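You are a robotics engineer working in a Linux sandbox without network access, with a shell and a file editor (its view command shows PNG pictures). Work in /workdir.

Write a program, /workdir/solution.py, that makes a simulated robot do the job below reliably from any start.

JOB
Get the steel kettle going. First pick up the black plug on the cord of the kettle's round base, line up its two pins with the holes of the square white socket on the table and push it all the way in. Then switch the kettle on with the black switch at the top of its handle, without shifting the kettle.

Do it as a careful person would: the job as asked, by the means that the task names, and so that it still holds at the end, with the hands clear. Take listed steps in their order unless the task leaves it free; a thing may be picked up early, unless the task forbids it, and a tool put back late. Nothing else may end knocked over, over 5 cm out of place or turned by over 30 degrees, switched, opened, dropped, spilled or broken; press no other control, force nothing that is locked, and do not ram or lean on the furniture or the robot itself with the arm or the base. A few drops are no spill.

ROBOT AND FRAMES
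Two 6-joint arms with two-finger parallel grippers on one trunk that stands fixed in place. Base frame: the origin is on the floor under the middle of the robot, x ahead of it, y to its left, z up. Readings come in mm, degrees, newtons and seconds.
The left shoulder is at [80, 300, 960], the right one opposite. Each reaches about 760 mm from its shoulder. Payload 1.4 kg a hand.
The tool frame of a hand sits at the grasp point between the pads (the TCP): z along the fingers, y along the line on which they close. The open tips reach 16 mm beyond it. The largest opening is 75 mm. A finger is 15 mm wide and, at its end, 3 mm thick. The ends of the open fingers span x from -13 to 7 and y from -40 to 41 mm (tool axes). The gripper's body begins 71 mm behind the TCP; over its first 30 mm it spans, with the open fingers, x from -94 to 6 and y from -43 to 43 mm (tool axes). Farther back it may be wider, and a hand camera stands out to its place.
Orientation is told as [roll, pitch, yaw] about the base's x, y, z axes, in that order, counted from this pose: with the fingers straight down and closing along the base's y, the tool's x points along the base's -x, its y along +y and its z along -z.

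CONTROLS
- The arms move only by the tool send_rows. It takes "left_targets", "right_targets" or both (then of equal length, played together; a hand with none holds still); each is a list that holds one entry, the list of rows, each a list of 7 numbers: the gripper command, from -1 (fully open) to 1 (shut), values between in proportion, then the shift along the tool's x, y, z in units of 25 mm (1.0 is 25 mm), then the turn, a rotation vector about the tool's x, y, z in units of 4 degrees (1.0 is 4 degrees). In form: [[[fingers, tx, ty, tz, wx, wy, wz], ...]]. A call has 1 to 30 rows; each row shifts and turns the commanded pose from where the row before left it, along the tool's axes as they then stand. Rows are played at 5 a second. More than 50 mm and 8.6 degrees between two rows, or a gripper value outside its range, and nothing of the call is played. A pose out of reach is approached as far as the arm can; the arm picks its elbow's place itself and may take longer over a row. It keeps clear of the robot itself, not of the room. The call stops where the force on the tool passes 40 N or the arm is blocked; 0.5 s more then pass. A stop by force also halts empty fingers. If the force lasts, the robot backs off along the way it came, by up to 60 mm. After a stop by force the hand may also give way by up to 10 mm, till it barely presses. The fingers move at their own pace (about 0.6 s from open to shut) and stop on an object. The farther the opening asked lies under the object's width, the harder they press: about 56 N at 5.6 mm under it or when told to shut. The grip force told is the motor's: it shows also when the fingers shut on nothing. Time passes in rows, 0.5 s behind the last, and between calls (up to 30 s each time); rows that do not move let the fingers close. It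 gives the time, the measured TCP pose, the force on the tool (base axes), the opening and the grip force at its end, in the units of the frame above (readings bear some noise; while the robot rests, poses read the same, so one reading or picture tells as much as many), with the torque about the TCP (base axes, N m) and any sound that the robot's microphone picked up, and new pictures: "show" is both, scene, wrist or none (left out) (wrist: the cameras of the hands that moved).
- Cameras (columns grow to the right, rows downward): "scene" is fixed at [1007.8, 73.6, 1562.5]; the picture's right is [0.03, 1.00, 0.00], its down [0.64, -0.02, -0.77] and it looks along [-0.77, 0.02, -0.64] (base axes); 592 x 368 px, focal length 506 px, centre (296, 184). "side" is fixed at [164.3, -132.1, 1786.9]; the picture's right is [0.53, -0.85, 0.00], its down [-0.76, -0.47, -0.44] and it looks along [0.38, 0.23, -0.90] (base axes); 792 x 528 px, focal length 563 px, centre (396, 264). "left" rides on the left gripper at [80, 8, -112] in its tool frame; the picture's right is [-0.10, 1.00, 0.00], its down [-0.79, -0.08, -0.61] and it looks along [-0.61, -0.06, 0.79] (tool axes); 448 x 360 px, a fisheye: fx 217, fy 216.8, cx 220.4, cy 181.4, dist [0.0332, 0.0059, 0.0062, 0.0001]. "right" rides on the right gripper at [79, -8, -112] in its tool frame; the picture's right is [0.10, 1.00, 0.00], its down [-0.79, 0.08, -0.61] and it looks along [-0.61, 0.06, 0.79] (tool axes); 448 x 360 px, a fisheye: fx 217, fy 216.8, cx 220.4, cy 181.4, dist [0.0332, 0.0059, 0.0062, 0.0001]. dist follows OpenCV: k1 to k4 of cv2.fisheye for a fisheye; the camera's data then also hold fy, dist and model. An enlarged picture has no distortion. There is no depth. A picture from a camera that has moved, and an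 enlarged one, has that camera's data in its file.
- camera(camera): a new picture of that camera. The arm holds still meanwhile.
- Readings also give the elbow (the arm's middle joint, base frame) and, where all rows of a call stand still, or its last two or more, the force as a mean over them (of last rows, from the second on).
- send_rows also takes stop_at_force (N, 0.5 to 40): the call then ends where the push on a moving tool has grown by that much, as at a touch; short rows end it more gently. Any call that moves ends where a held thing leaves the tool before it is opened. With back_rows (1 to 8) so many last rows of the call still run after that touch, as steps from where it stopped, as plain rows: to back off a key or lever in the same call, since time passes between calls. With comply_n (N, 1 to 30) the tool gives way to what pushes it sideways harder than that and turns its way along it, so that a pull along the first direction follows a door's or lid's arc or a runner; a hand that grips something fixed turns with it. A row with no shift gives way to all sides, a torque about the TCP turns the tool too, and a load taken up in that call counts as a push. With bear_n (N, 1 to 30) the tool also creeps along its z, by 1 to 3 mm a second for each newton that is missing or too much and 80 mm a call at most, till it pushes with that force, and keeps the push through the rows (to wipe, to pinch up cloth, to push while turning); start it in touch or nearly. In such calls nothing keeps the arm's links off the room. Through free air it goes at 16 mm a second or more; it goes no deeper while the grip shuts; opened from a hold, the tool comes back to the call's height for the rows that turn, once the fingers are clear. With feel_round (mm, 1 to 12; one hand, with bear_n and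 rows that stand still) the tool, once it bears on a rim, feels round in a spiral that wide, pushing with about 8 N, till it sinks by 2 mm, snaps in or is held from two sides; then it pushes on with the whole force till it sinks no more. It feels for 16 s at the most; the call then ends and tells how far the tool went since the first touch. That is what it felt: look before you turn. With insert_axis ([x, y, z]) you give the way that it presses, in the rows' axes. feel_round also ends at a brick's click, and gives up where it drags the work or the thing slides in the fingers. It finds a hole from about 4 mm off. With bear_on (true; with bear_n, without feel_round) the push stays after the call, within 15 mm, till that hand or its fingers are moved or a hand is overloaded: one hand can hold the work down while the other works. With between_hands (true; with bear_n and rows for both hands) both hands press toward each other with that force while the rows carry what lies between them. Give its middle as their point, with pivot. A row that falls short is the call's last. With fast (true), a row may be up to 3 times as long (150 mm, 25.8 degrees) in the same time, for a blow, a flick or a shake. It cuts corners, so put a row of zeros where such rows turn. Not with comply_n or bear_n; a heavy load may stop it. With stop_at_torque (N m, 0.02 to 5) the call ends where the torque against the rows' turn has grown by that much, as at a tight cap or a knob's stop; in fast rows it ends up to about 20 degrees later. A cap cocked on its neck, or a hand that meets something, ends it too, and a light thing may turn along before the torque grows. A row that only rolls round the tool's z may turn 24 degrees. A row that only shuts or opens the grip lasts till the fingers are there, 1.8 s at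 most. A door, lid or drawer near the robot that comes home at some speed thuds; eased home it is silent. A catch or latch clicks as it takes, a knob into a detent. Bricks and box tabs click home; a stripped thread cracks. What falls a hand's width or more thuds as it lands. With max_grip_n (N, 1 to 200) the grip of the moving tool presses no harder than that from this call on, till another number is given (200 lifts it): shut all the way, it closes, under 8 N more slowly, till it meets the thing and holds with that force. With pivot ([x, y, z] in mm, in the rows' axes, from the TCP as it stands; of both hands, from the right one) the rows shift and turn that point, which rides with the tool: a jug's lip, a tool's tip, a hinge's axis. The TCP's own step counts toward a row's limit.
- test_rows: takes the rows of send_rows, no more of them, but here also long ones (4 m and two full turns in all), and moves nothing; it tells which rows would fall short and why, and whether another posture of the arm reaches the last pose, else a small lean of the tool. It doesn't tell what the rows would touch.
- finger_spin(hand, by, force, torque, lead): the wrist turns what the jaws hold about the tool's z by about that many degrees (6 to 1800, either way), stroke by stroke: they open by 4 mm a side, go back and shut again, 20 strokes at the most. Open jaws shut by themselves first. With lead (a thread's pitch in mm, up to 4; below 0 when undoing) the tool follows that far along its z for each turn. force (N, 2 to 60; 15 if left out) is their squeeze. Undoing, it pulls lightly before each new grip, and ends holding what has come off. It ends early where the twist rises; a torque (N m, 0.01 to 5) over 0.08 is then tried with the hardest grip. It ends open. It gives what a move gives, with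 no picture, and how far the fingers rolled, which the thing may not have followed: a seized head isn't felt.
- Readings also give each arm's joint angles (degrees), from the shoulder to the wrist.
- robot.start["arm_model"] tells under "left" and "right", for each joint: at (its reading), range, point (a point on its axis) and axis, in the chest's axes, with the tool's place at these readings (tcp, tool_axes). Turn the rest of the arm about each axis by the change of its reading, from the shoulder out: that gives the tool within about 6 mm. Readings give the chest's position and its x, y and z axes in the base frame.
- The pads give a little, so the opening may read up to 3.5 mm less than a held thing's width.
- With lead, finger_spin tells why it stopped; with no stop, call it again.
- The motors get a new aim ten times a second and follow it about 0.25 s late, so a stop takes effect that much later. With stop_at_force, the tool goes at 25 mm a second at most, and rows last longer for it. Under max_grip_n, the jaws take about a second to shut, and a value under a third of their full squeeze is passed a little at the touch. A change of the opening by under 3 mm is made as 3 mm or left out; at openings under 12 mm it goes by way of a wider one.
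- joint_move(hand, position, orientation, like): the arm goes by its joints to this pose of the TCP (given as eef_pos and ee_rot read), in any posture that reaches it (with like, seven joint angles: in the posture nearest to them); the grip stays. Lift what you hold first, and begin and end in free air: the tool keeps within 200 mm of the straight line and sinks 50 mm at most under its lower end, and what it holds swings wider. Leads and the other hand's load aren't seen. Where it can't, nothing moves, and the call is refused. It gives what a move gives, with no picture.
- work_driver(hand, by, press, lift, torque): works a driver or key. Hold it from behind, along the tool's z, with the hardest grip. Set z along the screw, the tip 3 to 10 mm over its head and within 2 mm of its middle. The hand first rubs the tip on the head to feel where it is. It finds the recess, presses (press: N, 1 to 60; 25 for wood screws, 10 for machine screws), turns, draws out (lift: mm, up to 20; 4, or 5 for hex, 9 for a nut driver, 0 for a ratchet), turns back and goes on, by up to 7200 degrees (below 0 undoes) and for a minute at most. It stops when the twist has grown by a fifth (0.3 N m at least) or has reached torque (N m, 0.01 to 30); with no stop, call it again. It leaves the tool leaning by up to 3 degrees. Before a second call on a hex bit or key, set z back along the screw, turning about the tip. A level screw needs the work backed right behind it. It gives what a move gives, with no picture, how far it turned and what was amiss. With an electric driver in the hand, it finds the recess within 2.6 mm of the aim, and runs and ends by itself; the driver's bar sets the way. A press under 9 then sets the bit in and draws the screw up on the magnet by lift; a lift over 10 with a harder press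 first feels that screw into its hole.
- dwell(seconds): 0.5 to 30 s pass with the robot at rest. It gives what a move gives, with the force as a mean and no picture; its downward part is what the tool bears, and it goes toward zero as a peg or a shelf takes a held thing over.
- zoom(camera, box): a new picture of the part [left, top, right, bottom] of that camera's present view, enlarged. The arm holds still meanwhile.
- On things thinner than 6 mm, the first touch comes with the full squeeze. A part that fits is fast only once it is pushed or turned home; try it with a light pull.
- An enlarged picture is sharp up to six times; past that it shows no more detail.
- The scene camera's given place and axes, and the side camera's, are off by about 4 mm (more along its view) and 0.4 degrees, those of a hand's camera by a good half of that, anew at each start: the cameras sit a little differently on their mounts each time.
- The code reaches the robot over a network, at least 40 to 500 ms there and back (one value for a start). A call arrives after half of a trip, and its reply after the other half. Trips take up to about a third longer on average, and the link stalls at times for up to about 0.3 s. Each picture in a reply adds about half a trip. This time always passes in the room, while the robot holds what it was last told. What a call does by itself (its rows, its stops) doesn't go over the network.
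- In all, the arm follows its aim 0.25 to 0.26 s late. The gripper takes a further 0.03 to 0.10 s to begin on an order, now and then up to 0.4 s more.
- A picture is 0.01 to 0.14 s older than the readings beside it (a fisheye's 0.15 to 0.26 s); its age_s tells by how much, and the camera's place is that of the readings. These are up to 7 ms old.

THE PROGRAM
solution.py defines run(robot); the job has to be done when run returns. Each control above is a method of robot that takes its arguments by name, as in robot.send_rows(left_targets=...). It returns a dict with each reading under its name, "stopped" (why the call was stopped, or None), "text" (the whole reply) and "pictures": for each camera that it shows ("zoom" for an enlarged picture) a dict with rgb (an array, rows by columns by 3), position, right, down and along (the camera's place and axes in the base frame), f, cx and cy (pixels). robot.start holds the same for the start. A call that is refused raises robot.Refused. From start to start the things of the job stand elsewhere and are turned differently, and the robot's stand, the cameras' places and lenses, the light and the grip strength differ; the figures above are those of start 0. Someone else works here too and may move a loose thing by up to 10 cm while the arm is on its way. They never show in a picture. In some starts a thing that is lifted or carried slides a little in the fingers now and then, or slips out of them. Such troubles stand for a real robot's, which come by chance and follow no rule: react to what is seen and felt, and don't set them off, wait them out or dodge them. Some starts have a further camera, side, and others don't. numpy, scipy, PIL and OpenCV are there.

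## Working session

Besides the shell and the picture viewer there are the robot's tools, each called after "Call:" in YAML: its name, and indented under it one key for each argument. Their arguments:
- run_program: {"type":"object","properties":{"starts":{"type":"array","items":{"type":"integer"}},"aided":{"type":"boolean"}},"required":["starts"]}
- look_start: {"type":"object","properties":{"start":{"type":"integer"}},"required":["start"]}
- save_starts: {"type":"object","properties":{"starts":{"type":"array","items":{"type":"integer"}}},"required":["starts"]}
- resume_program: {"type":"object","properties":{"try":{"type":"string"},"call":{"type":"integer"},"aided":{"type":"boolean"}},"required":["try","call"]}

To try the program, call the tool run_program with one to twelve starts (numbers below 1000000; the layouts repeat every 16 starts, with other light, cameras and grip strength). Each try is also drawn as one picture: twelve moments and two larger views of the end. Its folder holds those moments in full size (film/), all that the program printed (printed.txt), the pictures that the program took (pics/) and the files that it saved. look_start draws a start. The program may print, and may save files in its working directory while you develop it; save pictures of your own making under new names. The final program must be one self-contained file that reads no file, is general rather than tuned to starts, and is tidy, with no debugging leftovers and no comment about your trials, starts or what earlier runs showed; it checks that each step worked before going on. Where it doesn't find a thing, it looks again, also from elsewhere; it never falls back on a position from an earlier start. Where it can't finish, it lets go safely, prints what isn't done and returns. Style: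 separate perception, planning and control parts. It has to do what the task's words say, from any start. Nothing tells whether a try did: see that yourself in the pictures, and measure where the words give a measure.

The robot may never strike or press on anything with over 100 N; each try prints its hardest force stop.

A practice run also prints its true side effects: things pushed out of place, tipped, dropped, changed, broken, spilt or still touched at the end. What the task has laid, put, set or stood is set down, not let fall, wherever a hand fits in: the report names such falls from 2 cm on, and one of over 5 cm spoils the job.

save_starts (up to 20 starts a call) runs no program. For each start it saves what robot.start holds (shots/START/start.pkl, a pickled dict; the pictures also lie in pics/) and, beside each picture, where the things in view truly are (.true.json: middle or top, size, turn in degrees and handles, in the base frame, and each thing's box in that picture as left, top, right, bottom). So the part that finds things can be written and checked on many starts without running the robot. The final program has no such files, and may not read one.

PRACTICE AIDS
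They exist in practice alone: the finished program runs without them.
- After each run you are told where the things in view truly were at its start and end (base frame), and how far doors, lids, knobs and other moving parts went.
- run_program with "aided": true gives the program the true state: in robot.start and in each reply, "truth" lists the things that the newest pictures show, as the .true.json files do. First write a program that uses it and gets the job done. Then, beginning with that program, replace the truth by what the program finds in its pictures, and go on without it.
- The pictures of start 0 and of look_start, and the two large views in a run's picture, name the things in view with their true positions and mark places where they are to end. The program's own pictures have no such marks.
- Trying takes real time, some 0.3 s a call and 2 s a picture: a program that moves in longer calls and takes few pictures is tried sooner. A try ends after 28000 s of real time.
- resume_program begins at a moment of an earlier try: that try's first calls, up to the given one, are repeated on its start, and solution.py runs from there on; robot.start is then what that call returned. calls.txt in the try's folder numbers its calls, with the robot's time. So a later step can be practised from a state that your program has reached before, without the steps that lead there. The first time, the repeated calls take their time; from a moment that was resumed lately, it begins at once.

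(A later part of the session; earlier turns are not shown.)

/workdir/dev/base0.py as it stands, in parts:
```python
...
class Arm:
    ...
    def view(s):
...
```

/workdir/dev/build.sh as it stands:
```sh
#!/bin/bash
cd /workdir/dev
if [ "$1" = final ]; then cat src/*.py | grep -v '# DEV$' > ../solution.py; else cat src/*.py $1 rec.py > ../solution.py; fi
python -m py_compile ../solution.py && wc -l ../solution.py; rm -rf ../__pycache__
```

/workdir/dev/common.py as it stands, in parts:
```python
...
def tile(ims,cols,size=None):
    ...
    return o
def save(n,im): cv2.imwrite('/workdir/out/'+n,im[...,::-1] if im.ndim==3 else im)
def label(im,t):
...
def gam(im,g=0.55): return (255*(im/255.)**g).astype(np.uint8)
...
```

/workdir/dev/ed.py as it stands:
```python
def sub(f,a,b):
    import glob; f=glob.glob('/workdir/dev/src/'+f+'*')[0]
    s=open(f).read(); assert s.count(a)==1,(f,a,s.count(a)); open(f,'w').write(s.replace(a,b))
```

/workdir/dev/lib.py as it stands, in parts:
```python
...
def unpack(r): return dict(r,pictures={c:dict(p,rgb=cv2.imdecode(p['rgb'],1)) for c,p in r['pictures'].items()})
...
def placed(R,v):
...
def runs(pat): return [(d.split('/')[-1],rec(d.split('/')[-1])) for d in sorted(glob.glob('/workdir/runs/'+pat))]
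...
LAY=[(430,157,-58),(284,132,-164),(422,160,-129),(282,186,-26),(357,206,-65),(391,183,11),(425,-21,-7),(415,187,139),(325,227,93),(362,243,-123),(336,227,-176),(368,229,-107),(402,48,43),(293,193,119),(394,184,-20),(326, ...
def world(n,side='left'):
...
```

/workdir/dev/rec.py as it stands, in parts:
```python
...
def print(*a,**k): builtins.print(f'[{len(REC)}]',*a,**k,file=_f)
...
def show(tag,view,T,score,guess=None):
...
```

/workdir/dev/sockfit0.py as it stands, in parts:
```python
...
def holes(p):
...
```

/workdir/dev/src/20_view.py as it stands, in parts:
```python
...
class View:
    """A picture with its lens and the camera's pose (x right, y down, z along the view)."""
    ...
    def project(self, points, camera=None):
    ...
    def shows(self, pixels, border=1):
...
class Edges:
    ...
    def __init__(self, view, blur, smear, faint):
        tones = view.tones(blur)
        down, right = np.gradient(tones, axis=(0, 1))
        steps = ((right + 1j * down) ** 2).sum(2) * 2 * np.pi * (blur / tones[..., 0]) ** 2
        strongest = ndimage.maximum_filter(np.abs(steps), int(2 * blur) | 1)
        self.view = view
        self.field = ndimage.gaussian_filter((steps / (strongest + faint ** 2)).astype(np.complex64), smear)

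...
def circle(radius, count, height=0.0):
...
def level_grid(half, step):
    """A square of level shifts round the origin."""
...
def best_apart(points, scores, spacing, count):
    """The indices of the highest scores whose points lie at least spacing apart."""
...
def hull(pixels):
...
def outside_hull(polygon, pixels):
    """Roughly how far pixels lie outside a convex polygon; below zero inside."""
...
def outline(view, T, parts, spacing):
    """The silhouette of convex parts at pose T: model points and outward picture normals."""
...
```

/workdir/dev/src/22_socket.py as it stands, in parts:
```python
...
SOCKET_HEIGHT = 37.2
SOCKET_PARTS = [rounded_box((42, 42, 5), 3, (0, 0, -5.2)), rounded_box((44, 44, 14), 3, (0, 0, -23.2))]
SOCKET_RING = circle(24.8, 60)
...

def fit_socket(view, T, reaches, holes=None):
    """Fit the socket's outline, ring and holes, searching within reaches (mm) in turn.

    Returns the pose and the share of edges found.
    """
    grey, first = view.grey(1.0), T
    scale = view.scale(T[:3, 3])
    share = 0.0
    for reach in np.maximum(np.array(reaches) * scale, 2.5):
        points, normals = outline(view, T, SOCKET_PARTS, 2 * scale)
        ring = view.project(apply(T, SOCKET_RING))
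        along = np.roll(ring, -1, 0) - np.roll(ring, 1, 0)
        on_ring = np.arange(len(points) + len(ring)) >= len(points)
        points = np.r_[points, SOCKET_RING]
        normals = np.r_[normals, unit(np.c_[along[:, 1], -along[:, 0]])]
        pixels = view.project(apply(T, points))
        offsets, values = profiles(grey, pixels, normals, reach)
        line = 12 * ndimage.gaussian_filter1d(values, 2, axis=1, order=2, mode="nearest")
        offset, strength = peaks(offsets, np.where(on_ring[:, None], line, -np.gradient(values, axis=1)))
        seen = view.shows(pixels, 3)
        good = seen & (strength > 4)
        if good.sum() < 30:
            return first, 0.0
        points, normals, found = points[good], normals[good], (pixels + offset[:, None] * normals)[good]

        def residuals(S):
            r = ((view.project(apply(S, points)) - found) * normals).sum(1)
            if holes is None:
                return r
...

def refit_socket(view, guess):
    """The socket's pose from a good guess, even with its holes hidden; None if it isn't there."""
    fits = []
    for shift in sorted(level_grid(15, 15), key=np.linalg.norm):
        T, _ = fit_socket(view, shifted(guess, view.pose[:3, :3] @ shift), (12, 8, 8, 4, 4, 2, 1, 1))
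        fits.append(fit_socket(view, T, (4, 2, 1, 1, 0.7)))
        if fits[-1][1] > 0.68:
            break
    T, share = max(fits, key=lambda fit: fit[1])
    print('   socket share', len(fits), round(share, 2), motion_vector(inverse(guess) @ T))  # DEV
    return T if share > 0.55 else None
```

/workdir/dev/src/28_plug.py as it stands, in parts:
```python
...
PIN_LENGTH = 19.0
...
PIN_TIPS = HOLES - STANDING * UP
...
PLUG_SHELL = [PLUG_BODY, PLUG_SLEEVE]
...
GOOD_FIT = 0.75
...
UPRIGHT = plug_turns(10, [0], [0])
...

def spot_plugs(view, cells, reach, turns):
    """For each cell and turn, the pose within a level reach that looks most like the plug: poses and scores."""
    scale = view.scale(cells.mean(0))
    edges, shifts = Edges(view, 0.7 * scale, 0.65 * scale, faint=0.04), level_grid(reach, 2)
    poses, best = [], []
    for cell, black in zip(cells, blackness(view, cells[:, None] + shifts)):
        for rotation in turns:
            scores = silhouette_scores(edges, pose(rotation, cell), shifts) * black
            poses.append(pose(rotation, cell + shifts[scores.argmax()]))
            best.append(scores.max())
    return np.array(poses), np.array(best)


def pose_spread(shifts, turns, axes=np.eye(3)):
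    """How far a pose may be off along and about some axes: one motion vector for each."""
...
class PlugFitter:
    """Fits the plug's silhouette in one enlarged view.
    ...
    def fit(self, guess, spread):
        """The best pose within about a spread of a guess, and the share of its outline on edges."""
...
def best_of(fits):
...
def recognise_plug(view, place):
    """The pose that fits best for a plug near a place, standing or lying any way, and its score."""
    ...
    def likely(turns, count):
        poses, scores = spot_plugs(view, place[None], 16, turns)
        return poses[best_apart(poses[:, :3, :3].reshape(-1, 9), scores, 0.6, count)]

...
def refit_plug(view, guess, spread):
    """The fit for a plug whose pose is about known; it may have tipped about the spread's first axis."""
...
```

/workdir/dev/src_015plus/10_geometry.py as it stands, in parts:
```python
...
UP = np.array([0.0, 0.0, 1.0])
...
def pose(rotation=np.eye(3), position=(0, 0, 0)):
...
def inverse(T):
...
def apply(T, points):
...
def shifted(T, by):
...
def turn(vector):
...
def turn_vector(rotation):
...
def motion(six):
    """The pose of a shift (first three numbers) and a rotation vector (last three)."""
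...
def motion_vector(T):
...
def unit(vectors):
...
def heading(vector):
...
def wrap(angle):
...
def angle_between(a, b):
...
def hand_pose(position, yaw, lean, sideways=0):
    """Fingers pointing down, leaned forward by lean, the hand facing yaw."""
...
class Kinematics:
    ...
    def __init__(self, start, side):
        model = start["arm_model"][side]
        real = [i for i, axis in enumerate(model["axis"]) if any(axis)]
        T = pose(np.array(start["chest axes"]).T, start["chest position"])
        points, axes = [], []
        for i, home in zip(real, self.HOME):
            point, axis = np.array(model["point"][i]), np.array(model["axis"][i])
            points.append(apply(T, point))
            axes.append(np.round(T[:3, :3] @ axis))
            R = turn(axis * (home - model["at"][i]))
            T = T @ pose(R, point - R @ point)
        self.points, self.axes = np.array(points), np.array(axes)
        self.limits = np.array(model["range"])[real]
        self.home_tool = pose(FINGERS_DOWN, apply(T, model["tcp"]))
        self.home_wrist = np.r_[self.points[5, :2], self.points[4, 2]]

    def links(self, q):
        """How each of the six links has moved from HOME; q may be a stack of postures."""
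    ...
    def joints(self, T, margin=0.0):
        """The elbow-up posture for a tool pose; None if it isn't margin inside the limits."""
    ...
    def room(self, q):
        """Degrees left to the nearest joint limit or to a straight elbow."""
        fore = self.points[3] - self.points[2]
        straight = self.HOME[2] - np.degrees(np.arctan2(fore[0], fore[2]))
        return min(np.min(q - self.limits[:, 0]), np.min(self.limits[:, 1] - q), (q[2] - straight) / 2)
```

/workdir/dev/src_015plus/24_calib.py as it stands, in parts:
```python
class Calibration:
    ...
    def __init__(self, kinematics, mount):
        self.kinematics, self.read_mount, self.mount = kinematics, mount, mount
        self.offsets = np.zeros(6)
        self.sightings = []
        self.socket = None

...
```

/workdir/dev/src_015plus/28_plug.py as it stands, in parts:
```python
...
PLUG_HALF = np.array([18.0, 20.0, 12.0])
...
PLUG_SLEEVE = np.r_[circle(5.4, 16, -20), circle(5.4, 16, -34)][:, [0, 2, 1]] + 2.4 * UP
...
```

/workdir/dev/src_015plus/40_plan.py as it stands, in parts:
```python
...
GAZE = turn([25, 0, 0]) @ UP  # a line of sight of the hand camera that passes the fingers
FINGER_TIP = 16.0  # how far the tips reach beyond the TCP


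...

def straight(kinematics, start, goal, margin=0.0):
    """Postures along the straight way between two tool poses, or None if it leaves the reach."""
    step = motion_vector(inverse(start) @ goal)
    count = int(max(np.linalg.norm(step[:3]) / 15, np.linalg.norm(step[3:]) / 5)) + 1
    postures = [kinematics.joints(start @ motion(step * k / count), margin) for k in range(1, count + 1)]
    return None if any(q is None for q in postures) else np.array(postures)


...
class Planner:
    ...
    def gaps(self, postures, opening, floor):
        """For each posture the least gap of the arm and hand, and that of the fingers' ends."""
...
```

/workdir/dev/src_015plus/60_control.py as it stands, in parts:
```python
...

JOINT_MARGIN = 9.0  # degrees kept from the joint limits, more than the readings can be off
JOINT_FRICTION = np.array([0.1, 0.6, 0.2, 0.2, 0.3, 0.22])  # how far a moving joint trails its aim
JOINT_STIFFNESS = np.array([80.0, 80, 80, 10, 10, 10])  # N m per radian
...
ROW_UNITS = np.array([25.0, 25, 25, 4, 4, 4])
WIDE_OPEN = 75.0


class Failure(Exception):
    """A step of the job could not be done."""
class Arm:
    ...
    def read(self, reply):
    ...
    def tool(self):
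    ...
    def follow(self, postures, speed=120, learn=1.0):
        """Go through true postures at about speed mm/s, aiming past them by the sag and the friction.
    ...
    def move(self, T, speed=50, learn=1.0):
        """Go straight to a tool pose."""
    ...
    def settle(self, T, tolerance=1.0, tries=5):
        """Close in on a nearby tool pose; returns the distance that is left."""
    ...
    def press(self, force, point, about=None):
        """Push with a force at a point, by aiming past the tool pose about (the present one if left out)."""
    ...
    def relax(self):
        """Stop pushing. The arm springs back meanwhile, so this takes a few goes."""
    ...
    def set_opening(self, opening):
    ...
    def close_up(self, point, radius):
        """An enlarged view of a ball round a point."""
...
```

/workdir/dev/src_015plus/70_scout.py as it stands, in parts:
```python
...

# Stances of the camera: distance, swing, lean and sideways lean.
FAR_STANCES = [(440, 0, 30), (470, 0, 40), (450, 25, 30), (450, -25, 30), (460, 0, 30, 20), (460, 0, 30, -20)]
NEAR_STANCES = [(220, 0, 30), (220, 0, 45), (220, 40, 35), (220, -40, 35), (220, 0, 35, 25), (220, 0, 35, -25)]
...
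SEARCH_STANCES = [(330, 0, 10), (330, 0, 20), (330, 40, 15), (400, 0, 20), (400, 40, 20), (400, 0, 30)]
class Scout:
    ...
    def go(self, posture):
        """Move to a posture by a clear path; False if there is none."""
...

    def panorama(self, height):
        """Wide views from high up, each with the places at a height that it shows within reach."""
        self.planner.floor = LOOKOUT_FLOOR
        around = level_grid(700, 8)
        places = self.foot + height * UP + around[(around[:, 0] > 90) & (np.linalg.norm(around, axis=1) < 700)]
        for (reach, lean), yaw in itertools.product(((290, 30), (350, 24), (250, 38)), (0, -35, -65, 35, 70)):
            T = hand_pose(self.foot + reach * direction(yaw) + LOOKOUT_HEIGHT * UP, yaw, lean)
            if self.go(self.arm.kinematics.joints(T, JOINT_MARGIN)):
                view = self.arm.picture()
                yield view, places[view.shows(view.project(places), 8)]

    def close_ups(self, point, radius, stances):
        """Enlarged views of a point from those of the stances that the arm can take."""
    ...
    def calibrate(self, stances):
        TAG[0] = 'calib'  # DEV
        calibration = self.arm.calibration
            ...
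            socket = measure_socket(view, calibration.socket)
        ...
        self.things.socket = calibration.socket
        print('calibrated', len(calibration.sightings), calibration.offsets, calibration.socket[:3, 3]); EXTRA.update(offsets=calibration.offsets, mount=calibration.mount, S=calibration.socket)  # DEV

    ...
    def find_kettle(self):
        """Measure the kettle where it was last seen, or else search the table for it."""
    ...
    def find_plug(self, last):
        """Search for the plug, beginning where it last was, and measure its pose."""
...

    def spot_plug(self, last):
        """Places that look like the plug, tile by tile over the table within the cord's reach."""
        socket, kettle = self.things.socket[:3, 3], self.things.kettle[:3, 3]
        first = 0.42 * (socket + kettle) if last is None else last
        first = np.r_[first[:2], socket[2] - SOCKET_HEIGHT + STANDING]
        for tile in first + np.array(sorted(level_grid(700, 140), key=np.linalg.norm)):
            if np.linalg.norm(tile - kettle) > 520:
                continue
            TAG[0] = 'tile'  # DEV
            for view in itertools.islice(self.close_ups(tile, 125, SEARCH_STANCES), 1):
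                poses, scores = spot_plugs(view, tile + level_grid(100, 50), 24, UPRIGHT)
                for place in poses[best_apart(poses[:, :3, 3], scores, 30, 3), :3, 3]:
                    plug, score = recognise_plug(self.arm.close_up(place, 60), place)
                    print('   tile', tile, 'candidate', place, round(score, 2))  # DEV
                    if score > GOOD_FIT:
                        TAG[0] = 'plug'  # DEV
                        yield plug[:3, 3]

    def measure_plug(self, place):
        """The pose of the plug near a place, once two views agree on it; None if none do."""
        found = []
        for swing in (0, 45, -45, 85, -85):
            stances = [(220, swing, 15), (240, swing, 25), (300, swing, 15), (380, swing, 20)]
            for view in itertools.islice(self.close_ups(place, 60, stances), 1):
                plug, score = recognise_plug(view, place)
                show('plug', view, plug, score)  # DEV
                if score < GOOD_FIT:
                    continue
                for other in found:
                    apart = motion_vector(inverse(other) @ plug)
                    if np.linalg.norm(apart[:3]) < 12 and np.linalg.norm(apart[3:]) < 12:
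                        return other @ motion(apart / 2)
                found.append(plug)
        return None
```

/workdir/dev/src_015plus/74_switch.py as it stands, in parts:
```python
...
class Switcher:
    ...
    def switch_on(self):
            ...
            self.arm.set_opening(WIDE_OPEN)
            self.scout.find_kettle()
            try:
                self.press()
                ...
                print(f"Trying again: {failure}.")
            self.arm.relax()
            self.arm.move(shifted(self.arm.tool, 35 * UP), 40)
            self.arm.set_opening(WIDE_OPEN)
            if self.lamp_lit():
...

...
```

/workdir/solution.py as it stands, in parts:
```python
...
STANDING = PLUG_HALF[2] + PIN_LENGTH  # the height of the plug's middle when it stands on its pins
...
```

```bash
cd /workdir/dev; cat > src/42_grasp.py <<'EOF'


PAD = np.array([-1.0, 0, 9.5])  # the middle of where the pads grip, in the tool frame
SLEEVE_ROOM = 7.8  # what a finger keeps from the sleeve's axis
BEST_LEAN = 25.0  # from here the hand camera sees both pins and holes
APPROACH = 50.0  # how far from its grasp the hand starts
CARRY_HEIGHT = STANDING + 25  # of the plug's middle over the socket
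ENOUGH_ROOM = 6.0

# A way to grip the plug: the hand's turn about the pins, and how much less safe it is than flat on the sides.
Grip = collections.namedtuple("Grip", "yaw handicap")
GRIPS = [Grip(0, 0), Grip(180, 0)] + [
    Grip(side * yaw, handicap) for side in (-1, 1) for yaw, handicap in ((48, 15), (132, 15), (41, 19), (90, 25))]

# hold is the tool's pose in the plug's frame; rest is where the plug is set down, or None if it goes into the socket.
Grasp = collections.namedtuple("Grasp", "hold rest")


def hold_pose(yaw, lean):
    """The tool in the plug's frame. Across the ends the pads move aside till they clear the cord's sleeve."""
    for aside in sorted(np.arange(-30, 30.1, 0.5), key=abs):
        hold = hand_pose((aside, 0, 0), 90 + yaw, lean) @ pose(position=-PAD)
        if abs(yaw) != 90 or outside_hull(FINGER, apply(inverse(hold), PLUG_SLEEVE.mean(0))[::2]) > SLEEVE_ROOM:
            break
    return hold


def held_width(hold):
    return 2 * np.abs(hold[:3, 1]) @ PLUG_HALF


def opening_for(hold):
    return min(held_width(hold) + 26, WIDE_OPEN)


def withdrawn(tool, distance=APPROACH):
    """A tool pose drawn up along its pads, so that they pass what lies between them."""
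    across = tool[:3, 1]
    return shifted(tool, distance * unit(UP - across[2] * across))


class GraspPlanner:
    """Chooses how to take the plug and how to carry it."""

    def __init__(self, planner):
        self.planner, self.kinematics, self.obstacles = planner, planner.kinematics, planner.obstacles
        self.holds = [(hold_pose(grip.yaw, lean), grip.handicap + 0.3 * abs(lean - BEST_LEAN))
                      for grip in GRIPS for lean in range(-45, 46, 3)]

    @property
    def table(self):
        return self.obstacles.socket[2, 3] - SOCKET_HEIGHT

    def seat(self):
        """The plug's pose when it is right in, the cord toward the kettle: the other way round it would pull on it."""
        seats = [self.obstacles.socket @ pose(turn(angle * UP), PLUG_HALF[2] * UP) for angle in (0, 180)]
        return min(seats, key=lambda seat: apply(inverse(seat), self.obstacles.kettle[:3, 3])[1])

    def through(self, tools, opening):
        """The postures along a chain of tool poses, and the room they leave to obstacles and joint limits."""
        legs = []
        for a, b in zip(tools, tools[1:]):
            legs.append(straight(self.kinematics, a, b))
            if legs[-1] is None:
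                return None, -np.inf
        postures = np.concatenate(legs)
        hand, fingers = self.planner.gaps(postures, opening, self.table)
        return postures, min(hand.min(), fingers.min() + 8, 2 * min(map(self.kinematics.room, postures)) - 2)

    def room_at(self, plug, hold):
        """The room that the opened hand has in coming down to the plug."""
        return self.through([withdrawn(plug @ hold), plug @ hold], opening_for(hold))[1]

    def carry(self, plug, hold, goal):
        """The roomiest way to lift the plug and bring it over a goal: the postures and their room."""
        level = self.obstacles.socket[2, 3] + CARRY_HEIGHT
        start, end = (shifted(T, (level - T[2, 3]) * UP) for T in (plug, goal))
        shift, spin = np.split(motion_vector(inverse(start) @ end), 2)
        spins = [spin, spin - 360 * unit(spin)] if np.linalg.norm(spin) > 130 else [spin]
        halfways = [start @ motion(np.r_[a * shift, b * s]) for s in spins for a, b in ((0.5, 0.5), (0.4, 0.15), (0.3, 0.7))]
        ways = [self.through([T @ hold for T in (plug, start, halfway, end)], held_width(hold)) for halfway in halfways]
        return max(ways, key=lambda way: min(way[1], 25))

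    def best_hold(self, plug, goal, holds):
        """The safest of the holds that has room to bring the plug to a goal, or None."""
        rated = []
        for hold, handicap in holds:
            room = self.room_at(plug, hold)
            if room > ENOUGH_ROOM:
                room = min(room, self.room_at(goal, hold))
            if room > ENOUGH_ROOM:
                room = min(room, self.carry(plug, hold, goal)[1])
            if room > ENOUGH_ROOM:
                rated.append((hold, min(room, 14) - handicap))
        return best_of(rated)[0] if rated else None

    def moved(self, plug, share, angle):
        """The plug standing on the table, a share of the way to where the cord will lie, and turned toward the kettle."""
        socket, kettle = self.obstacles.socket[:2, 3], self.obstacles.kettle[:2, 3]
        lane = (2 * socket + kettle) / 3
        place = plug[:2, 3] + share * (lane - 45 * unit(lane) - plug[:2, 3])
        cord = heading(-plug[:3, 1])
        cord += angle * np.copysign(1, wrap(heading(kettle - plug[:2, 3]) - cord))
        return pose(turn((cord + 90) * UP), np.r_[place, self.table + STANDING])

    def choose(self, plug, kept):
        """A grasp for plugging in; failing that, one that sets the plug down where such a grasp can be had.

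        The cord is springy, so the plug is moved as little as will do if only the share kept of the move remains.
        """
        seat = self.seat()
        seating = [entry for entry in self.holds if self.room_at(seat, entry[0]) > ENOUGH_ROOM]
        hold = self.best_hold(plug, seat, seating)
        if hold is not None:
            return Grasp(hold, None)

        def strain(move):
            share, angle = move
            return 0.5 * np.linalg.norm((self.moved(plug, share, 0) - plug)[:2, 3]) + max(angle, -2.5 * angle)

        for share, angle in sorted(itertools.product(np.linspace(0, 1, 5), range(-90, 151, 10)), key=strain):
            rest, sprung = self.moved(plug, share, angle), self.moved(plug, kept * share, kept * angle)
            if all(self.best_hold(T, seat, seating) is not None for T in (sprung, rest)):
                hold = self.best_hold(plug, rest, self.holds)
                if hold is not None:
                    print('rest', share, angle)  # DEV
                    return Grasp(hold, rest)
        return None
EOF
cat > t.py <<'EOF'
from ed import sub
sub('10','''        self.home_wrist = np.r_[self.points[5, :2], self.points[4, 2]]
''','''        self.home_wrist = np.r_[self.points[5, :2], self.points[4, 2]]
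        self.offsets = np.zeros(6)  # true joint angles less their readings; the limits hold for the readings
''')
sub('10','''        fore = self.points[3] - self.points[2]
        straight''','''        q, fore = q - self.offsets, self.points[3] - self.points[2]
        straight''')
s=open('src/24_calib.py').read()
s=s.replace('''        self.offsets = np.zeros(6)
''','').replace('self.offsets','self.kinematics.offsets')
open('src/24_calib.py','w').write(s)
s=open('src/60_control.py').read()
s=s.replace('''JOINT_MARGIN = 9.0  # degrees kept from the joint limits, more than the readings can be off
''','').replace('WIDE_OPEN = 75.0\n','').replace(', -5)',', -np.inf)')
open('src/60_control.py','w').write(s)
sub('40','''FINGER_TIP = 16.0  # how far the tips reach beyond the TCP
''','''JOINT_MARGIN = 6.0  # degrees kept from the joint limits in free moves
WIDE_OPEN = 75.0
FINGER_TIP = 16.0  # how far the tips reach beyond the TCP
FINGER = np.array([[7.0, -70], [7, FINGER_TIP], [-5, FINGER_TIP], [-82, -70]])  # its outline in the tool's x and z


def finger_shapes(tool, opening):
    """The corners of the two fingers, which thicken toward their roots."""
    x, z = np.tile(FINGER, (2, 1)).T
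    y = opening / 2 + np.r_[np.zeros(4), 3 + 0.35 * (FINGER_TIP - FINGER[:, 1])]
    return [apply(tool, np.c_[x, side * y, z]) for side in (-1, 1)]
''')
sub('40','def straight(kinematics, start, goal, margin=0.0):','def straight(kinematics, start, goal):')
sub('40','''    postures = [kinematics.joints(start @ motion(step * k / count), margin) for k in range(1, count + 1)]
    return None if any(q is None for q in postures) else np.array(postures)''','''    postures = []
    for k in range(count, 0, -1):
        postures.insert(0, kinematics.joints(start @ motion(step * k / count)))
        if postures[0] is None:
            return None
    return np.array(postures)''')
sub('22','def fit_socket(view, T, reaches, holes=None):','def fit_socket(view, T, reaches, holes=None, covers=()):')
sub('22','''    Returns the pose and the share of edges found.''','''    covers are the corners of convex things in front of it. Returns the pose and the share of edges found.''')
sub('22','''    share = 0.0
    for reach''','''    share = 0.0
    covers = [pixels[hull(pixels)] for pixels in map(view.project, covers)]
    for reach''')
sub('22','''        seen = view.shows(pixels, 3)
''','''        seen = np.all([view.shows(pixels, 3)] + [outside_hull(cover, pixels) > scale for cover in covers], axis=0)
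''')
sub('22','def refit_socket(view, guess):','def refit_socket(view, guess, covers):')
sub('22','(12, 8, 8, 4, 4, 2, 1, 1))','(12, 8, 8, 4, 4, 2, 1, 1), None, covers)')
sub('22','(4, 2, 1, 1, 0.7)))','(4, 2, 1, 1, 0.7), None, covers))')
sub('28','place[None], 16, turns','place[None], 20, turns')
s=open('src/70_scout.py').read().replace('calibration.offsets','self.arm.kinematics.offsets'); open('src/70_scout.py','w').write(s)
EOF
python t.py; cat > t.py <<'EOF'
from lib import *
import time
def desc(H): return f'yaw {wrap(heading(H[:3,1])-180):.0f} lean {np.degrees(np.arcsin(-H[2,0])):.0f}'
for n in range(16):
    K,obs,pl,gp,P=world(n); t=time.time(); g=gp.choose(P,.7)
    print(n,LAY[n],None if g is None else desc(g.hold), '' if g is None or g.rest is None else ((g.rest-P)[:2,3],desc(gp.choose(g.rest,.7).hold)),round(time.time()-t,1))
# socket share with covers
ims=[]; import lib
for d,R in runs('01[5-7]_*'):
    o=[]
    F=[f for f in R['extra']['fits'] if f[1] in('peck','push')]
    for i,tag,T,sc,cam in F[::max(1,len(F)//4)]+([(53,'',[f for f in R['extra']['fits'] if f[0]==51][0][2],0,0)] if d.endswith('179') else [])+([(894,'',[f for f in F if f[0]==892][0][2],0,0)] if d.endswith('190') else []):
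        v=placed(R,View(unpack(R['calls'][i]['r'])['pictures']['zoom'])); op=R['calls'][i-1]['r']['left_opening']
        covers=finger_shapes(v.tool,op)+[apply(v.pose@T,p) for p in PLUG_SHELL]
        res=[]
        for cv in ((),covers):
            S,_=fit_socket(v,R['extra']['S'],(12,8,8,4,4,2,1,1),None,cv); S,sh=fit_socket(v,S,(4,2,1,1,.7),None,cv); res.append((S,sh))
        o.append(f'{res[0][1]:.2f}>{res[1][1]:.2f}({np.linalg.norm((res[0][0]-res[1][0])[:3,3]):.1f})')
        if sh<.8 or len(o)==1:
            im=gam(v.rgb.copy(),.7)
            for c in covers: p=v.project(c); cv2.polylines(im,[p[hull(p)].astype(np.int32)],True,(0,255,0),2)
            for u in v.project(apply(S,np.r_[outline(v,S,SOCKET_PARTS,12)[0],SOCKET_RING])): cv2.circle(im,tuple(u.astype(int).tolist()),3,(255,0,0),-1)
            ims.append((sh,label(cv2.resize(im,(300,300),interpolation=cv2.INTER_AREA),f'{d[9:]} {i} {sh:.2f}')))
    print(d,*o)
save('a.png',tile([x[1] for x in sorted(ims,key=lambda x:x[0])][:10],5))
EOF
python t.py
```

```text
0 (430, 157, -58) yaw -48 lean 33  0.4
1 (284, 132, -164) yaw 0 lean 3  1.5
2 (422, 160, -129) yaw 0 lean 24  1.4
3 (282, 186, -26) yaw -90 lean 24  1.0
4 (357, 206, -65) yaw -48 lean 24  0.6
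rest 0.0 40
5 (391, 183, 11) yaw -180 lean 24 (array([0., 0.]), 'yaw 48 lean 30') 1.9
6 (425, -21, -7) yaw 48 lean 30  0.3
7 (415, 187, 139) yaw 0 lean 12  0.3
8 (325, 227, 93) yaw 0 lean 18  0.8
9 (362, 243, -123) yaw 0 lean 39  0.4
10 (336, 227, -176) yaw 0 lean 33  1.2
11 (368, 229, -107) yaw 0 lean 39  0.4
12 (402, 48, 43) yaw 0 lean 24  0.9
13 (293, 193, 119) yaw 0 lean 24  1.2
14 (394, 184, -20) yaw 132 lean -18  0.3
15 (326, 87, -45) yaw -90 lean 24  1.2
015_start160
015_start161 0.69>0.93(0.1) 0.68>0.91(0.0) 0.66>0.92(0.1) 0.63>0.94(0.1) 0.63>0.91(0.1) 0.61>0.93(0.1)
015_start162 0.81>0.92(0.0) 0.78>0.94(0.0) 0.75>0.94(0.0) 0.72>0.93(0.1) 0.71>0.93(0.1)
015_start166
015_start169 0.76>0.88(0.0) 0.76>0.93(0.0) 0.73>0.94(0.1) 0.74>0.94(0.1)
015_start170 0.82>0.93(0.0) 0.78>0.95(0.0) 0.76>0.96(0.0) 0.73>0.94(0.1) 0.71>0.93(0.1)
016_start179 0.51>0.95(1.0)
016_start181 0.72>0.99(0.1) 0.82>0.92(0.0) 0.79>0.97(0.0) 0.73>0.96(0.1) 0.32>0.63(14.8)
016_start182 0.65>0.98(0.0) 0.82>0.94(0.0) 0.84>0.93(0.0) 0.72>0.95(0.0) 0.70>0.96(0.0)
016_start190 0.72>0.99(0.1) 0.75>0.98(0.0) 0.74>0.96(0.0) 0.30>0.68(22.7) 0.76>0.97(0.1) 0.34>0.55(0.3)
017_start176 0.88>0.98(0.0) 0.91>0.97(0.0) 0.82>0.99(0.0) 0.75>0.99(0.0) 0.67>0.95(0.0)
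017_start180 0.85>0.85(0.0) 0.78>0.89(0.0) 0.74>0.88(0.0) 0.71>0.86(0.0) 0.71>0.87(0.0)
017_start191 0.87>0.94(0.0) 0.70>0.95(0.0) 0.67>0.93(0.0) 0.65>0.92(0.0)
017_start195 0.70>0.95(0.0) 0.73>0.96(0.0) 0.72>0.96(0.0) 0.72>0.96(0.0)
```

View /workdir/out/a.png

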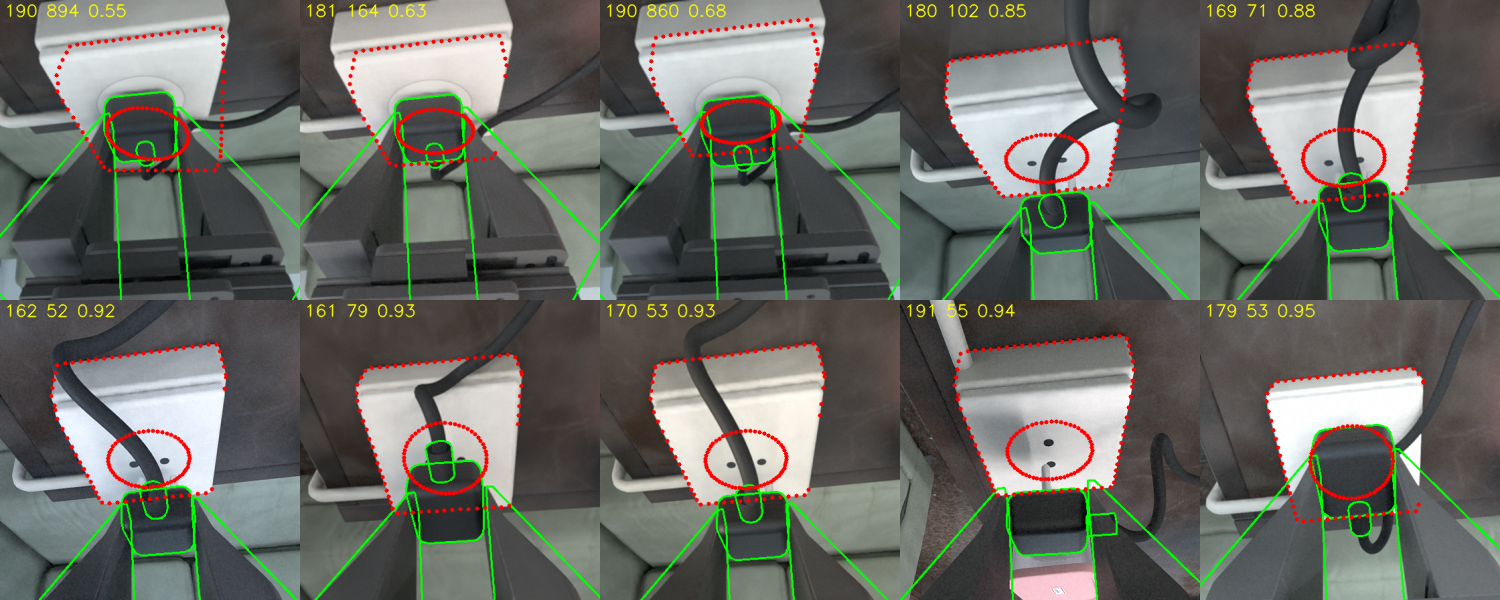

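```bash
cd /workdir/dev; cat > src/72_plugger.py <<'EOF'


LOOSE_SPREAD = pose_spread((3, 3, 3), (5, 3, 4))  # how far a loose plug may be from its last measure
SEATED = 2.0  # a plug that seems to stand less proud than this is right in
ENTERED = 3.5  # pins that seem to reach this far under the socket's face are in the holes


class Plugger:
    """Picks the plug up and pushes it into the socket."""

    def __init__(self, arm, scout):
        self.arm, self.scout, self.things = arm, scout, scout.things
        self.grasps = GraspPlanner(scout.planner)
        self.seat = self.grasps.seat()
        self.hold = None  # the tool's pose in the plug's frame, while the plug is held
        self.source = None  # the pose on the table that the plug was taken from
        self.last = None  # where the plug last was
        self.offset = None  # the plug's pose in the frame of its seat, when last seen at the socket
        self.drift = np.eye(4)  # how far off the socket last seemed: the arm bends under load
        self.set_downs = 0

    def plug_in(self):
        for _ in range(8):
            plug = self.locate()
            if self.seated():
                return
            try:
                self.advance(plug)
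            except Failure as failure:
                print(f"Trying again: {failure}.")
            self.let_go()
        if self.inspect() is None or not self.seated():
            raise Failure("the plug did not go in")

    def locate(self):
        """The free plug's pose, in the socket or wherever else it is."""
        at_socket = self.last is not None and np.hypot(*(self.last - self.seat[:3, 3])[:2]) < 40
        plug = self.inspect() if at_socket else None
        if plug is None:
            self.offset = None
            plug = self.scout.find_plug(self.last)
            self.scout.find_kettle()
        self.last = plug[:3, 3]
        return plug

    def advance(self, plug):
        """Take the plug and get as far with it as one grasp allows."""
        EXTRA.setdefault('plans', []).append((plug, self.things.socket, self.things.kettle))  # DEV
        grasp = self.grasps.choose(plug, kept=0.7 ** (1 + self.set_downs))
        if grasp is None:
            raise Failure("the plug lies where the hand can't take it")
        print('grasp yaw', round(wrap(heading(grasp.hold[:3, 1]) - 180)), 'lean', round(np.degrees(np.arcsin(-grasp.hold[2, 0]))), 'tilt', round(angle_between(plug[:3, 2], UP)), 'cord', round(heading(-plug[:3, 1])))  # DEV
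        self.take(plug, grasp.hold)
        if grasp.rest is not None:
            self.set_down([grasp.rest])
            self.set_downs += 1
            return
        if not self.entered():
            self.carry([self.seat])
            self.find_holes()
        self.push_home()

    # ---- Keeping track of the plug

    @property
    def held(self):
        return self.arm.tool @ inverse(self.hold)

    def gripping(self):
        return self.hold is not None and 20 < self.arm.opening < 60

    def pins(self):
        """Where the pins' ends were last seen, counted from the mouths of the holes."""
        return apply(self.offset, PIN_TIPS.mean(0)) + PLUG_HALF[2] * UP

    def entered(self):
        return self.offset is not None and self.pins()[2] < -ENTERED and np.hypot(*self.pins()[:2]) < 5

    def seated(self):
        return self.entered() and self.offset[2, 3] < SEATED

    def refit(self, guess, spread, view=None):
        """The plug's pose near a guess; if it doesn't fit there, it is recognised anew."""
        view = view or self.arm.close_up(guess[:3, 3], 50)
        plug, score = refit_plug(view, guess, spread)
        show('refit', view, plug, score, guess)  # DEV
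        if score < GOOD_FIT:
            raise Failure("the plug isn't where it should be")
        return plug

    def check_hold(self, view=None):
        """Measure how the plug now sits between the pads, where it can slide and tip but hardly twist."""
        if not self.gripping():
            raise Failure("the fingers don't have the plug")
        twist = 0.6 if self.arm.opening < 42 else 3
        spread = pose_spread((1.5, 3, 3), (5, twist, twist), np.roll(self.hold[:3, :3], -1, axis=1))
        self.hold = inverse(self.refit(self.held, spread, view)) @ self.arm.tool

    def sight(self):
        """Measure the held plug and the socket in one picture, so that the arm's errors cancel."""
        socket = self.drift @ self.things.socket
        view = self.arm.close_up(socket[:3, 3] + 10 * UP, 78)
        self.check_hold(view)
        covers = finger_shapes(self.arm.tool, self.arm.opening) + [apply(self.held, part) for part in PLUG_SHELL]
        socket = refit_socket(view, socket, covers)
        if socket is None:
            raise Failure("the socket isn't where it should be")
        self.drift = socket @ inverse(self.things.socket)
        self.offset = inverse(self.drift @ self.seat) @ self.held
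        print('   sight', self.pins().round(1), turn_vector(self.offset[:3, :3]).round(1), 'F', self.arm.force.round())  # DEV

    def inspect(self):
        """The pose of the free plug if it stands in the socket's holes, else None."""
        TAG[0] = 'free'  # DEV
        covers = [apply(self.seat, np.r_[part, part + PIN_LENGTH * UP]) for part in PLUG_SHELL]
        for view in self.scout.close_ups(self.seat[:3, 3], 85, NEAR_STANCES + FAR_STANCES[:1]):
            socket = refit_socket(view, self.things.socket, covers)
            if socket is not None:
                seat = socket @ inverse(self.things.socket) @ self.seat
                plug, score = fit_entered_plug(view, seat)
                self.offset = inverse(seat) @ plug
                show('refit', view, plug, score); print('inspect', round(score, 2), self.offset[:3, 3].round(1))  # DEV
                if score > GOOD_FIT and self.entered():
                    return self.seat @ self.offset
        return None

    # ---- Taking, carrying and letting go

    def take(self, plug, hold):
        """Come down over the plug, looking again on the way, and shut the fingers on it."""
        TAG[0] = 'take'  # DEV
        arm = self.arm
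        arm.set_opening(opening_for(hold))
        if not self.scout.go(arm.kinematics.joints(withdrawn(plug @ hold))):
            raise Failure("there is no way to the plug")
        arm.settle(withdrawn(plug @ hold), 4)
        for distance in (24, 0):
            plug = self.refit(plug, LOOSE_SPREAD)
            arm.move(withdrawn(plug @ hold, distance), 40, learn=0.5)
        for _ in range(3):
            plug = self.refit(plug, LOOSE_SPREAD)
            miss = apply(plug @ hold, PAD) - apply(arm.tool, PAD)
            if np.linalg.norm(miss) < 2.5:
                break
            arm.move(shifted(arm.tool, miss), 30, learn=0.5)
        arm.set_opening(0)
        self.hold, self.source, self.drift = hold, plug, np.eye(4)
        self.hold = inverse(self.refit(plug, LOOSE_SPREAD)) @ arm.tool
        if not self.gripping():
            raise Failure("the fingers missed the plug")
        print('held', arm.opening, motion_vector(hold @ inverse(self.hold)).round(1))  # DEV

    def carry(self, goals):
        """Carry the plug to above the first of the goals that there is room for, and return that goal."""
        TAG[0] = 'carry'  # DEV
        for goal in goals:
            postures, room = self.grasps.carry(self.held, self.hold, goal)
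            if min(room, self.grasps.room_at(goal, self.hold)) > -2:
                self.arm.follow(postures, 60)
                self.check_hold()
                print('carried', round(heading(-goal[:3, 1])), 'lean', round(angle_between(self.hold[:3, 2], -UP)), 'pad', apply(self.hold, PAD).round(1), self.arm.opening)  # DEV
                return goal
        raise Failure("there is no room to carry the plug")

    def set_down(self, rests):
        rest = self.carry(rests)
        TAG[0] = 'down'  # DEV
        self.arm.move(shifted(rest, 15 * UP) @ self.hold, 40)
        self.arm.move(shifted(rest, -2 * UP) @ self.hold, 20, learn=0)
        self.release()

    def release(self):
        """Open the fingers, first only a little, so that the cord can't fling the plug."""
        self.last, opening, self.hold = self.held[:3, 3], opening_for(self.hold), None
        self.arm.relax()
        self.arm.set_opening(min(self.arm.opening + 5, opening))
        self.arm.set_opening(opening)

    def let_go(self):
        """Free the hand and draw it back. A held plug is first set down, unless it stands in the socket."""
        if self.gripping() and not self.entered():
            try:
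                self.set_down(self.grasps.rests(self.source))
            except Failure as failure:
                print(f"While setting the plug down: {failure}.")
        if self.hold is not None:
            self.release()
        self.scout.back_off()

    # ---- Plugging in

    def find_holes(self):
        """Dab the pins on the socket, each time making up for the last miss, till they sink into the holes."""
        TAG[0] = 'peck'  # DEV
        arm, seat = self.arm, self.seat
        arm.move(shifted(seat, (PIN_LENGTH + 15) * UP) @ self.hold, 30)
        self.sight()
        touch = self.drift @ shifted(seat, PIN_LENGTH * UP) @ self.hold
        for _ in range(25):
            arm.move(shifted(touch, 7 * UP), 30, learn=0)
            arm.move(shifted(touch, -3 * UP), 20, learn=0)
            print('peck')  # DEV
            self.sight()
            if not self.entered() and self.pins()[2] < 0.5 and np.hypot(*self.pins()[:2]) < 2.2:
                arm.press(-5 * UP, self.held[:3, 3])
                self.sight()
            if self.entered():
                return
            miss = np.r_[0.7 * self.pins()[:2], max(self.pins()[2], 0)]
            touch = shifted(touch, -seat[:3, :3] @ miss)
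            if np.linalg.norm(turn_vector(self.offset[:3, :3])) > 2.5:
                touch = self.righted(touch)
        raise Failure("the pins don't find the holes")

    def righted(self, tool):
        """A tool pose turned so as to undo the plug's tilt, about where the pins meet the socket's face."""
        pivot = pose(position=-(self.offset[2, 3] + PLUG_HALF[2]) * UP)
        return tool @ inverse(self.hold) @ pivot @ pose(self.offset[:3, :3].T) @ inverse(pivot) @ self.hold

    def push_home(self):
        """Push harder and harder, keeping the plug upright, till it snaps in."""
        TAG[0] = 'push'  # DEV
        arm = self.arm
        arm.sounds = ""
        for force in (6, 9, 12, 16, 20, 24, 28, 31, 33):
            arm.press(-force * UP, self.held[:3, 3], self.righted(arm.tool))
            print('push', force, arm.sounds)  # DEV
            self.sight()
            if self.seated() and "snap" in arm.sounds:
                break
EOF
cat > t.py <<'EOF'
from ed import sub
sub('72','''"""The plug's pose near a guess; if it doesn't fit there, it is recognised anew."""
        view = view''','view = view')
sub('22','> 0.68:','> 0.8:'); sub('22','share > 0.55 else','share > 0.7 else')
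open('src/28_plug.py','a').write('''

def fit_entered_plug(view, seat):
    """The fit for a plug whose pins are some way into the holes; seat is its pose when right in."""
    fitter, spread = PlugFitter(view, seat[:3, 3], PLUG_SHELL), pose_spread((0.5, 0.5, 2.5), (2, 2, 1.5))
    return best_of(fitter.fit(seat @ pose(position=proud * UP), spread) for proud in (0, 4, 9, 14))
''')
sub('42','''    def choose(self''','''    def moves(self, plug):
        """The shares and angles that leave the plug clear of kettle and socket, the least strain on the cord first."""
        strains = {}
        for share, angle in itertools.product(np.linspace(0, 1, 5), range(-90, 151, 10)):
            rest = self.moved(plug, share, angle)
            if self.obstacles.distance(apply(rest, np.concatenate(PLUG_SHELL))).min() > 5:
                strains[share, angle] = 0.5 * np.linalg.norm((rest - plug)[:2, 3]) + max(angle, -2.5 * angle)
        return sorted(strains, key=strains.get)

    def rests(self, plug):
        """Poses to set the plug down in, the nearest to this one first."""
        return (self.moved(plug, *move) for move in self.moves(plug))

    def choose(self''')
sub('42','''
        def strain(move):
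            share, angle = move
            return 0.5 * np.linalg.norm((self.moved(plug, share, 0) - plug)[:2, 3]) + max(angle, -2.5 * angle)

        for share, angle in sorted(itertools.product(np.linspace(0, 1, 5), range(-90, 151, 10)), key=strain):''','''        for share, angle in self.moves(plug):''')
sub('70','''    def panorama(''','''    def back_off(self):
        """Draw the hand up from what it touched; at the edge of its reach, back along the fingers as well."""
        arm = self.arm
        arm.relax()
        for up, back in ((APPROACH, 0), (30, 20), (10, 35), (25, 0), (12, 0)):
            postures = straight(arm.kinematics, arm.tool, withdrawn(arm.tool, up) @ pose(position=-back * UP))
            if postures is not None:
                arm.follow(postures, 40)
                return

    def panorama(''')
s=open('src/70_scout.py').read()
s=s[:s.index('    def spot_plug')]+'''    def spot_plug(self, last):
        """Places that look like the plug, tile by tile: on the table within the cord's reach, and on the socket."""
        socket, kettle = self.things.socket[:3, 3], self.things.kettle[:3, 3]
        between = (socket + kettle) / 2
        first = between - 75 * unit(between * (1, 1, 0)) if last is None else last
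        first = np.r_[first[:2], socket[2] - SOCKET_HEIGHT + STANDING]
        tiles = [tile for tile in first + level_grid(700, 140) if np.linalg.norm(tile - kettle) < CORD_REACH]
        tiles.sort(key=lambda tile: np.linalg.norm(tile - first) + 0.2 * np.linalg.norm(tile - socket))
        tiles.insert(1 if np.linalg.norm(first - socket) < 80 else 4, socket + STANDING * UP)
        for tile in tiles:
            TAG[0] = 'tile'  # DEV
            for view in itertools.islice(self.close_ups(tile, 125, SEARCH_STANCES), 1):
                poses, scores = spot_plugs(view, tile + level_grid(100, 50), 24, UPRIGHT)
                print('   tile', tile, 'T')  # DEV
                TAG[0] = 'plug'  # DEV
                yield from poses[best_apart(poses[:, :3, 3], scores, 30, 4 if tile is tiles[0] else 2), :3, 3]

    def measure_plug(self, place):
        """The pose of the plug near a place, once two views agree on it; None if none do."""
        found, scores = [], []
        for swing in (0, 45, -45, 85, -85, 20):
            stances = [(220, swing, 15), (240, swing, 25), (300, swing, 15), (380, swing, 20)]
            for view in itertools.islice(self.close_ups(place, 60, stances), 1):
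                plug, score = recognise_plug(view, place)
                show('plug', view, plug, score)  # DEV
                scores.append(score)
                if score > GOOD_FIT:
                    for other in found:
                        apart = motion_vector(inverse(other) @ plug)
                        if np.linalg.norm(apart[:3]) < 12 and np.linalg.norm(apart[3:]) < 12:
                            return other @ motion(apart / 2)
                    found.append(plug)
                if score == max(scores):
                    place = plug[:3, 3]
            if scores and not found and (len(scores) > 1 or scores[0] < 0.62):
                break
        return None
'''
s=s.replace('''
# Stances of the camera''','''CORD_REACH = 520.0  # how far from the kettle the plug is looked for

# Stances of the camera''')
open('src/70_scout.py','w').write(s)
sub('74','''        scout.find_kettle()
        Plugger''','''        Plugger''')
sub('74','''            self.arm.relax()
            self.arm.move(shifted(self.arm.tool, 35 * UP), 40)
''','''            self.scout.back_off()
''')
EOF
python t.py; ./build.sh
```

```text
1667 ../solution.py
```

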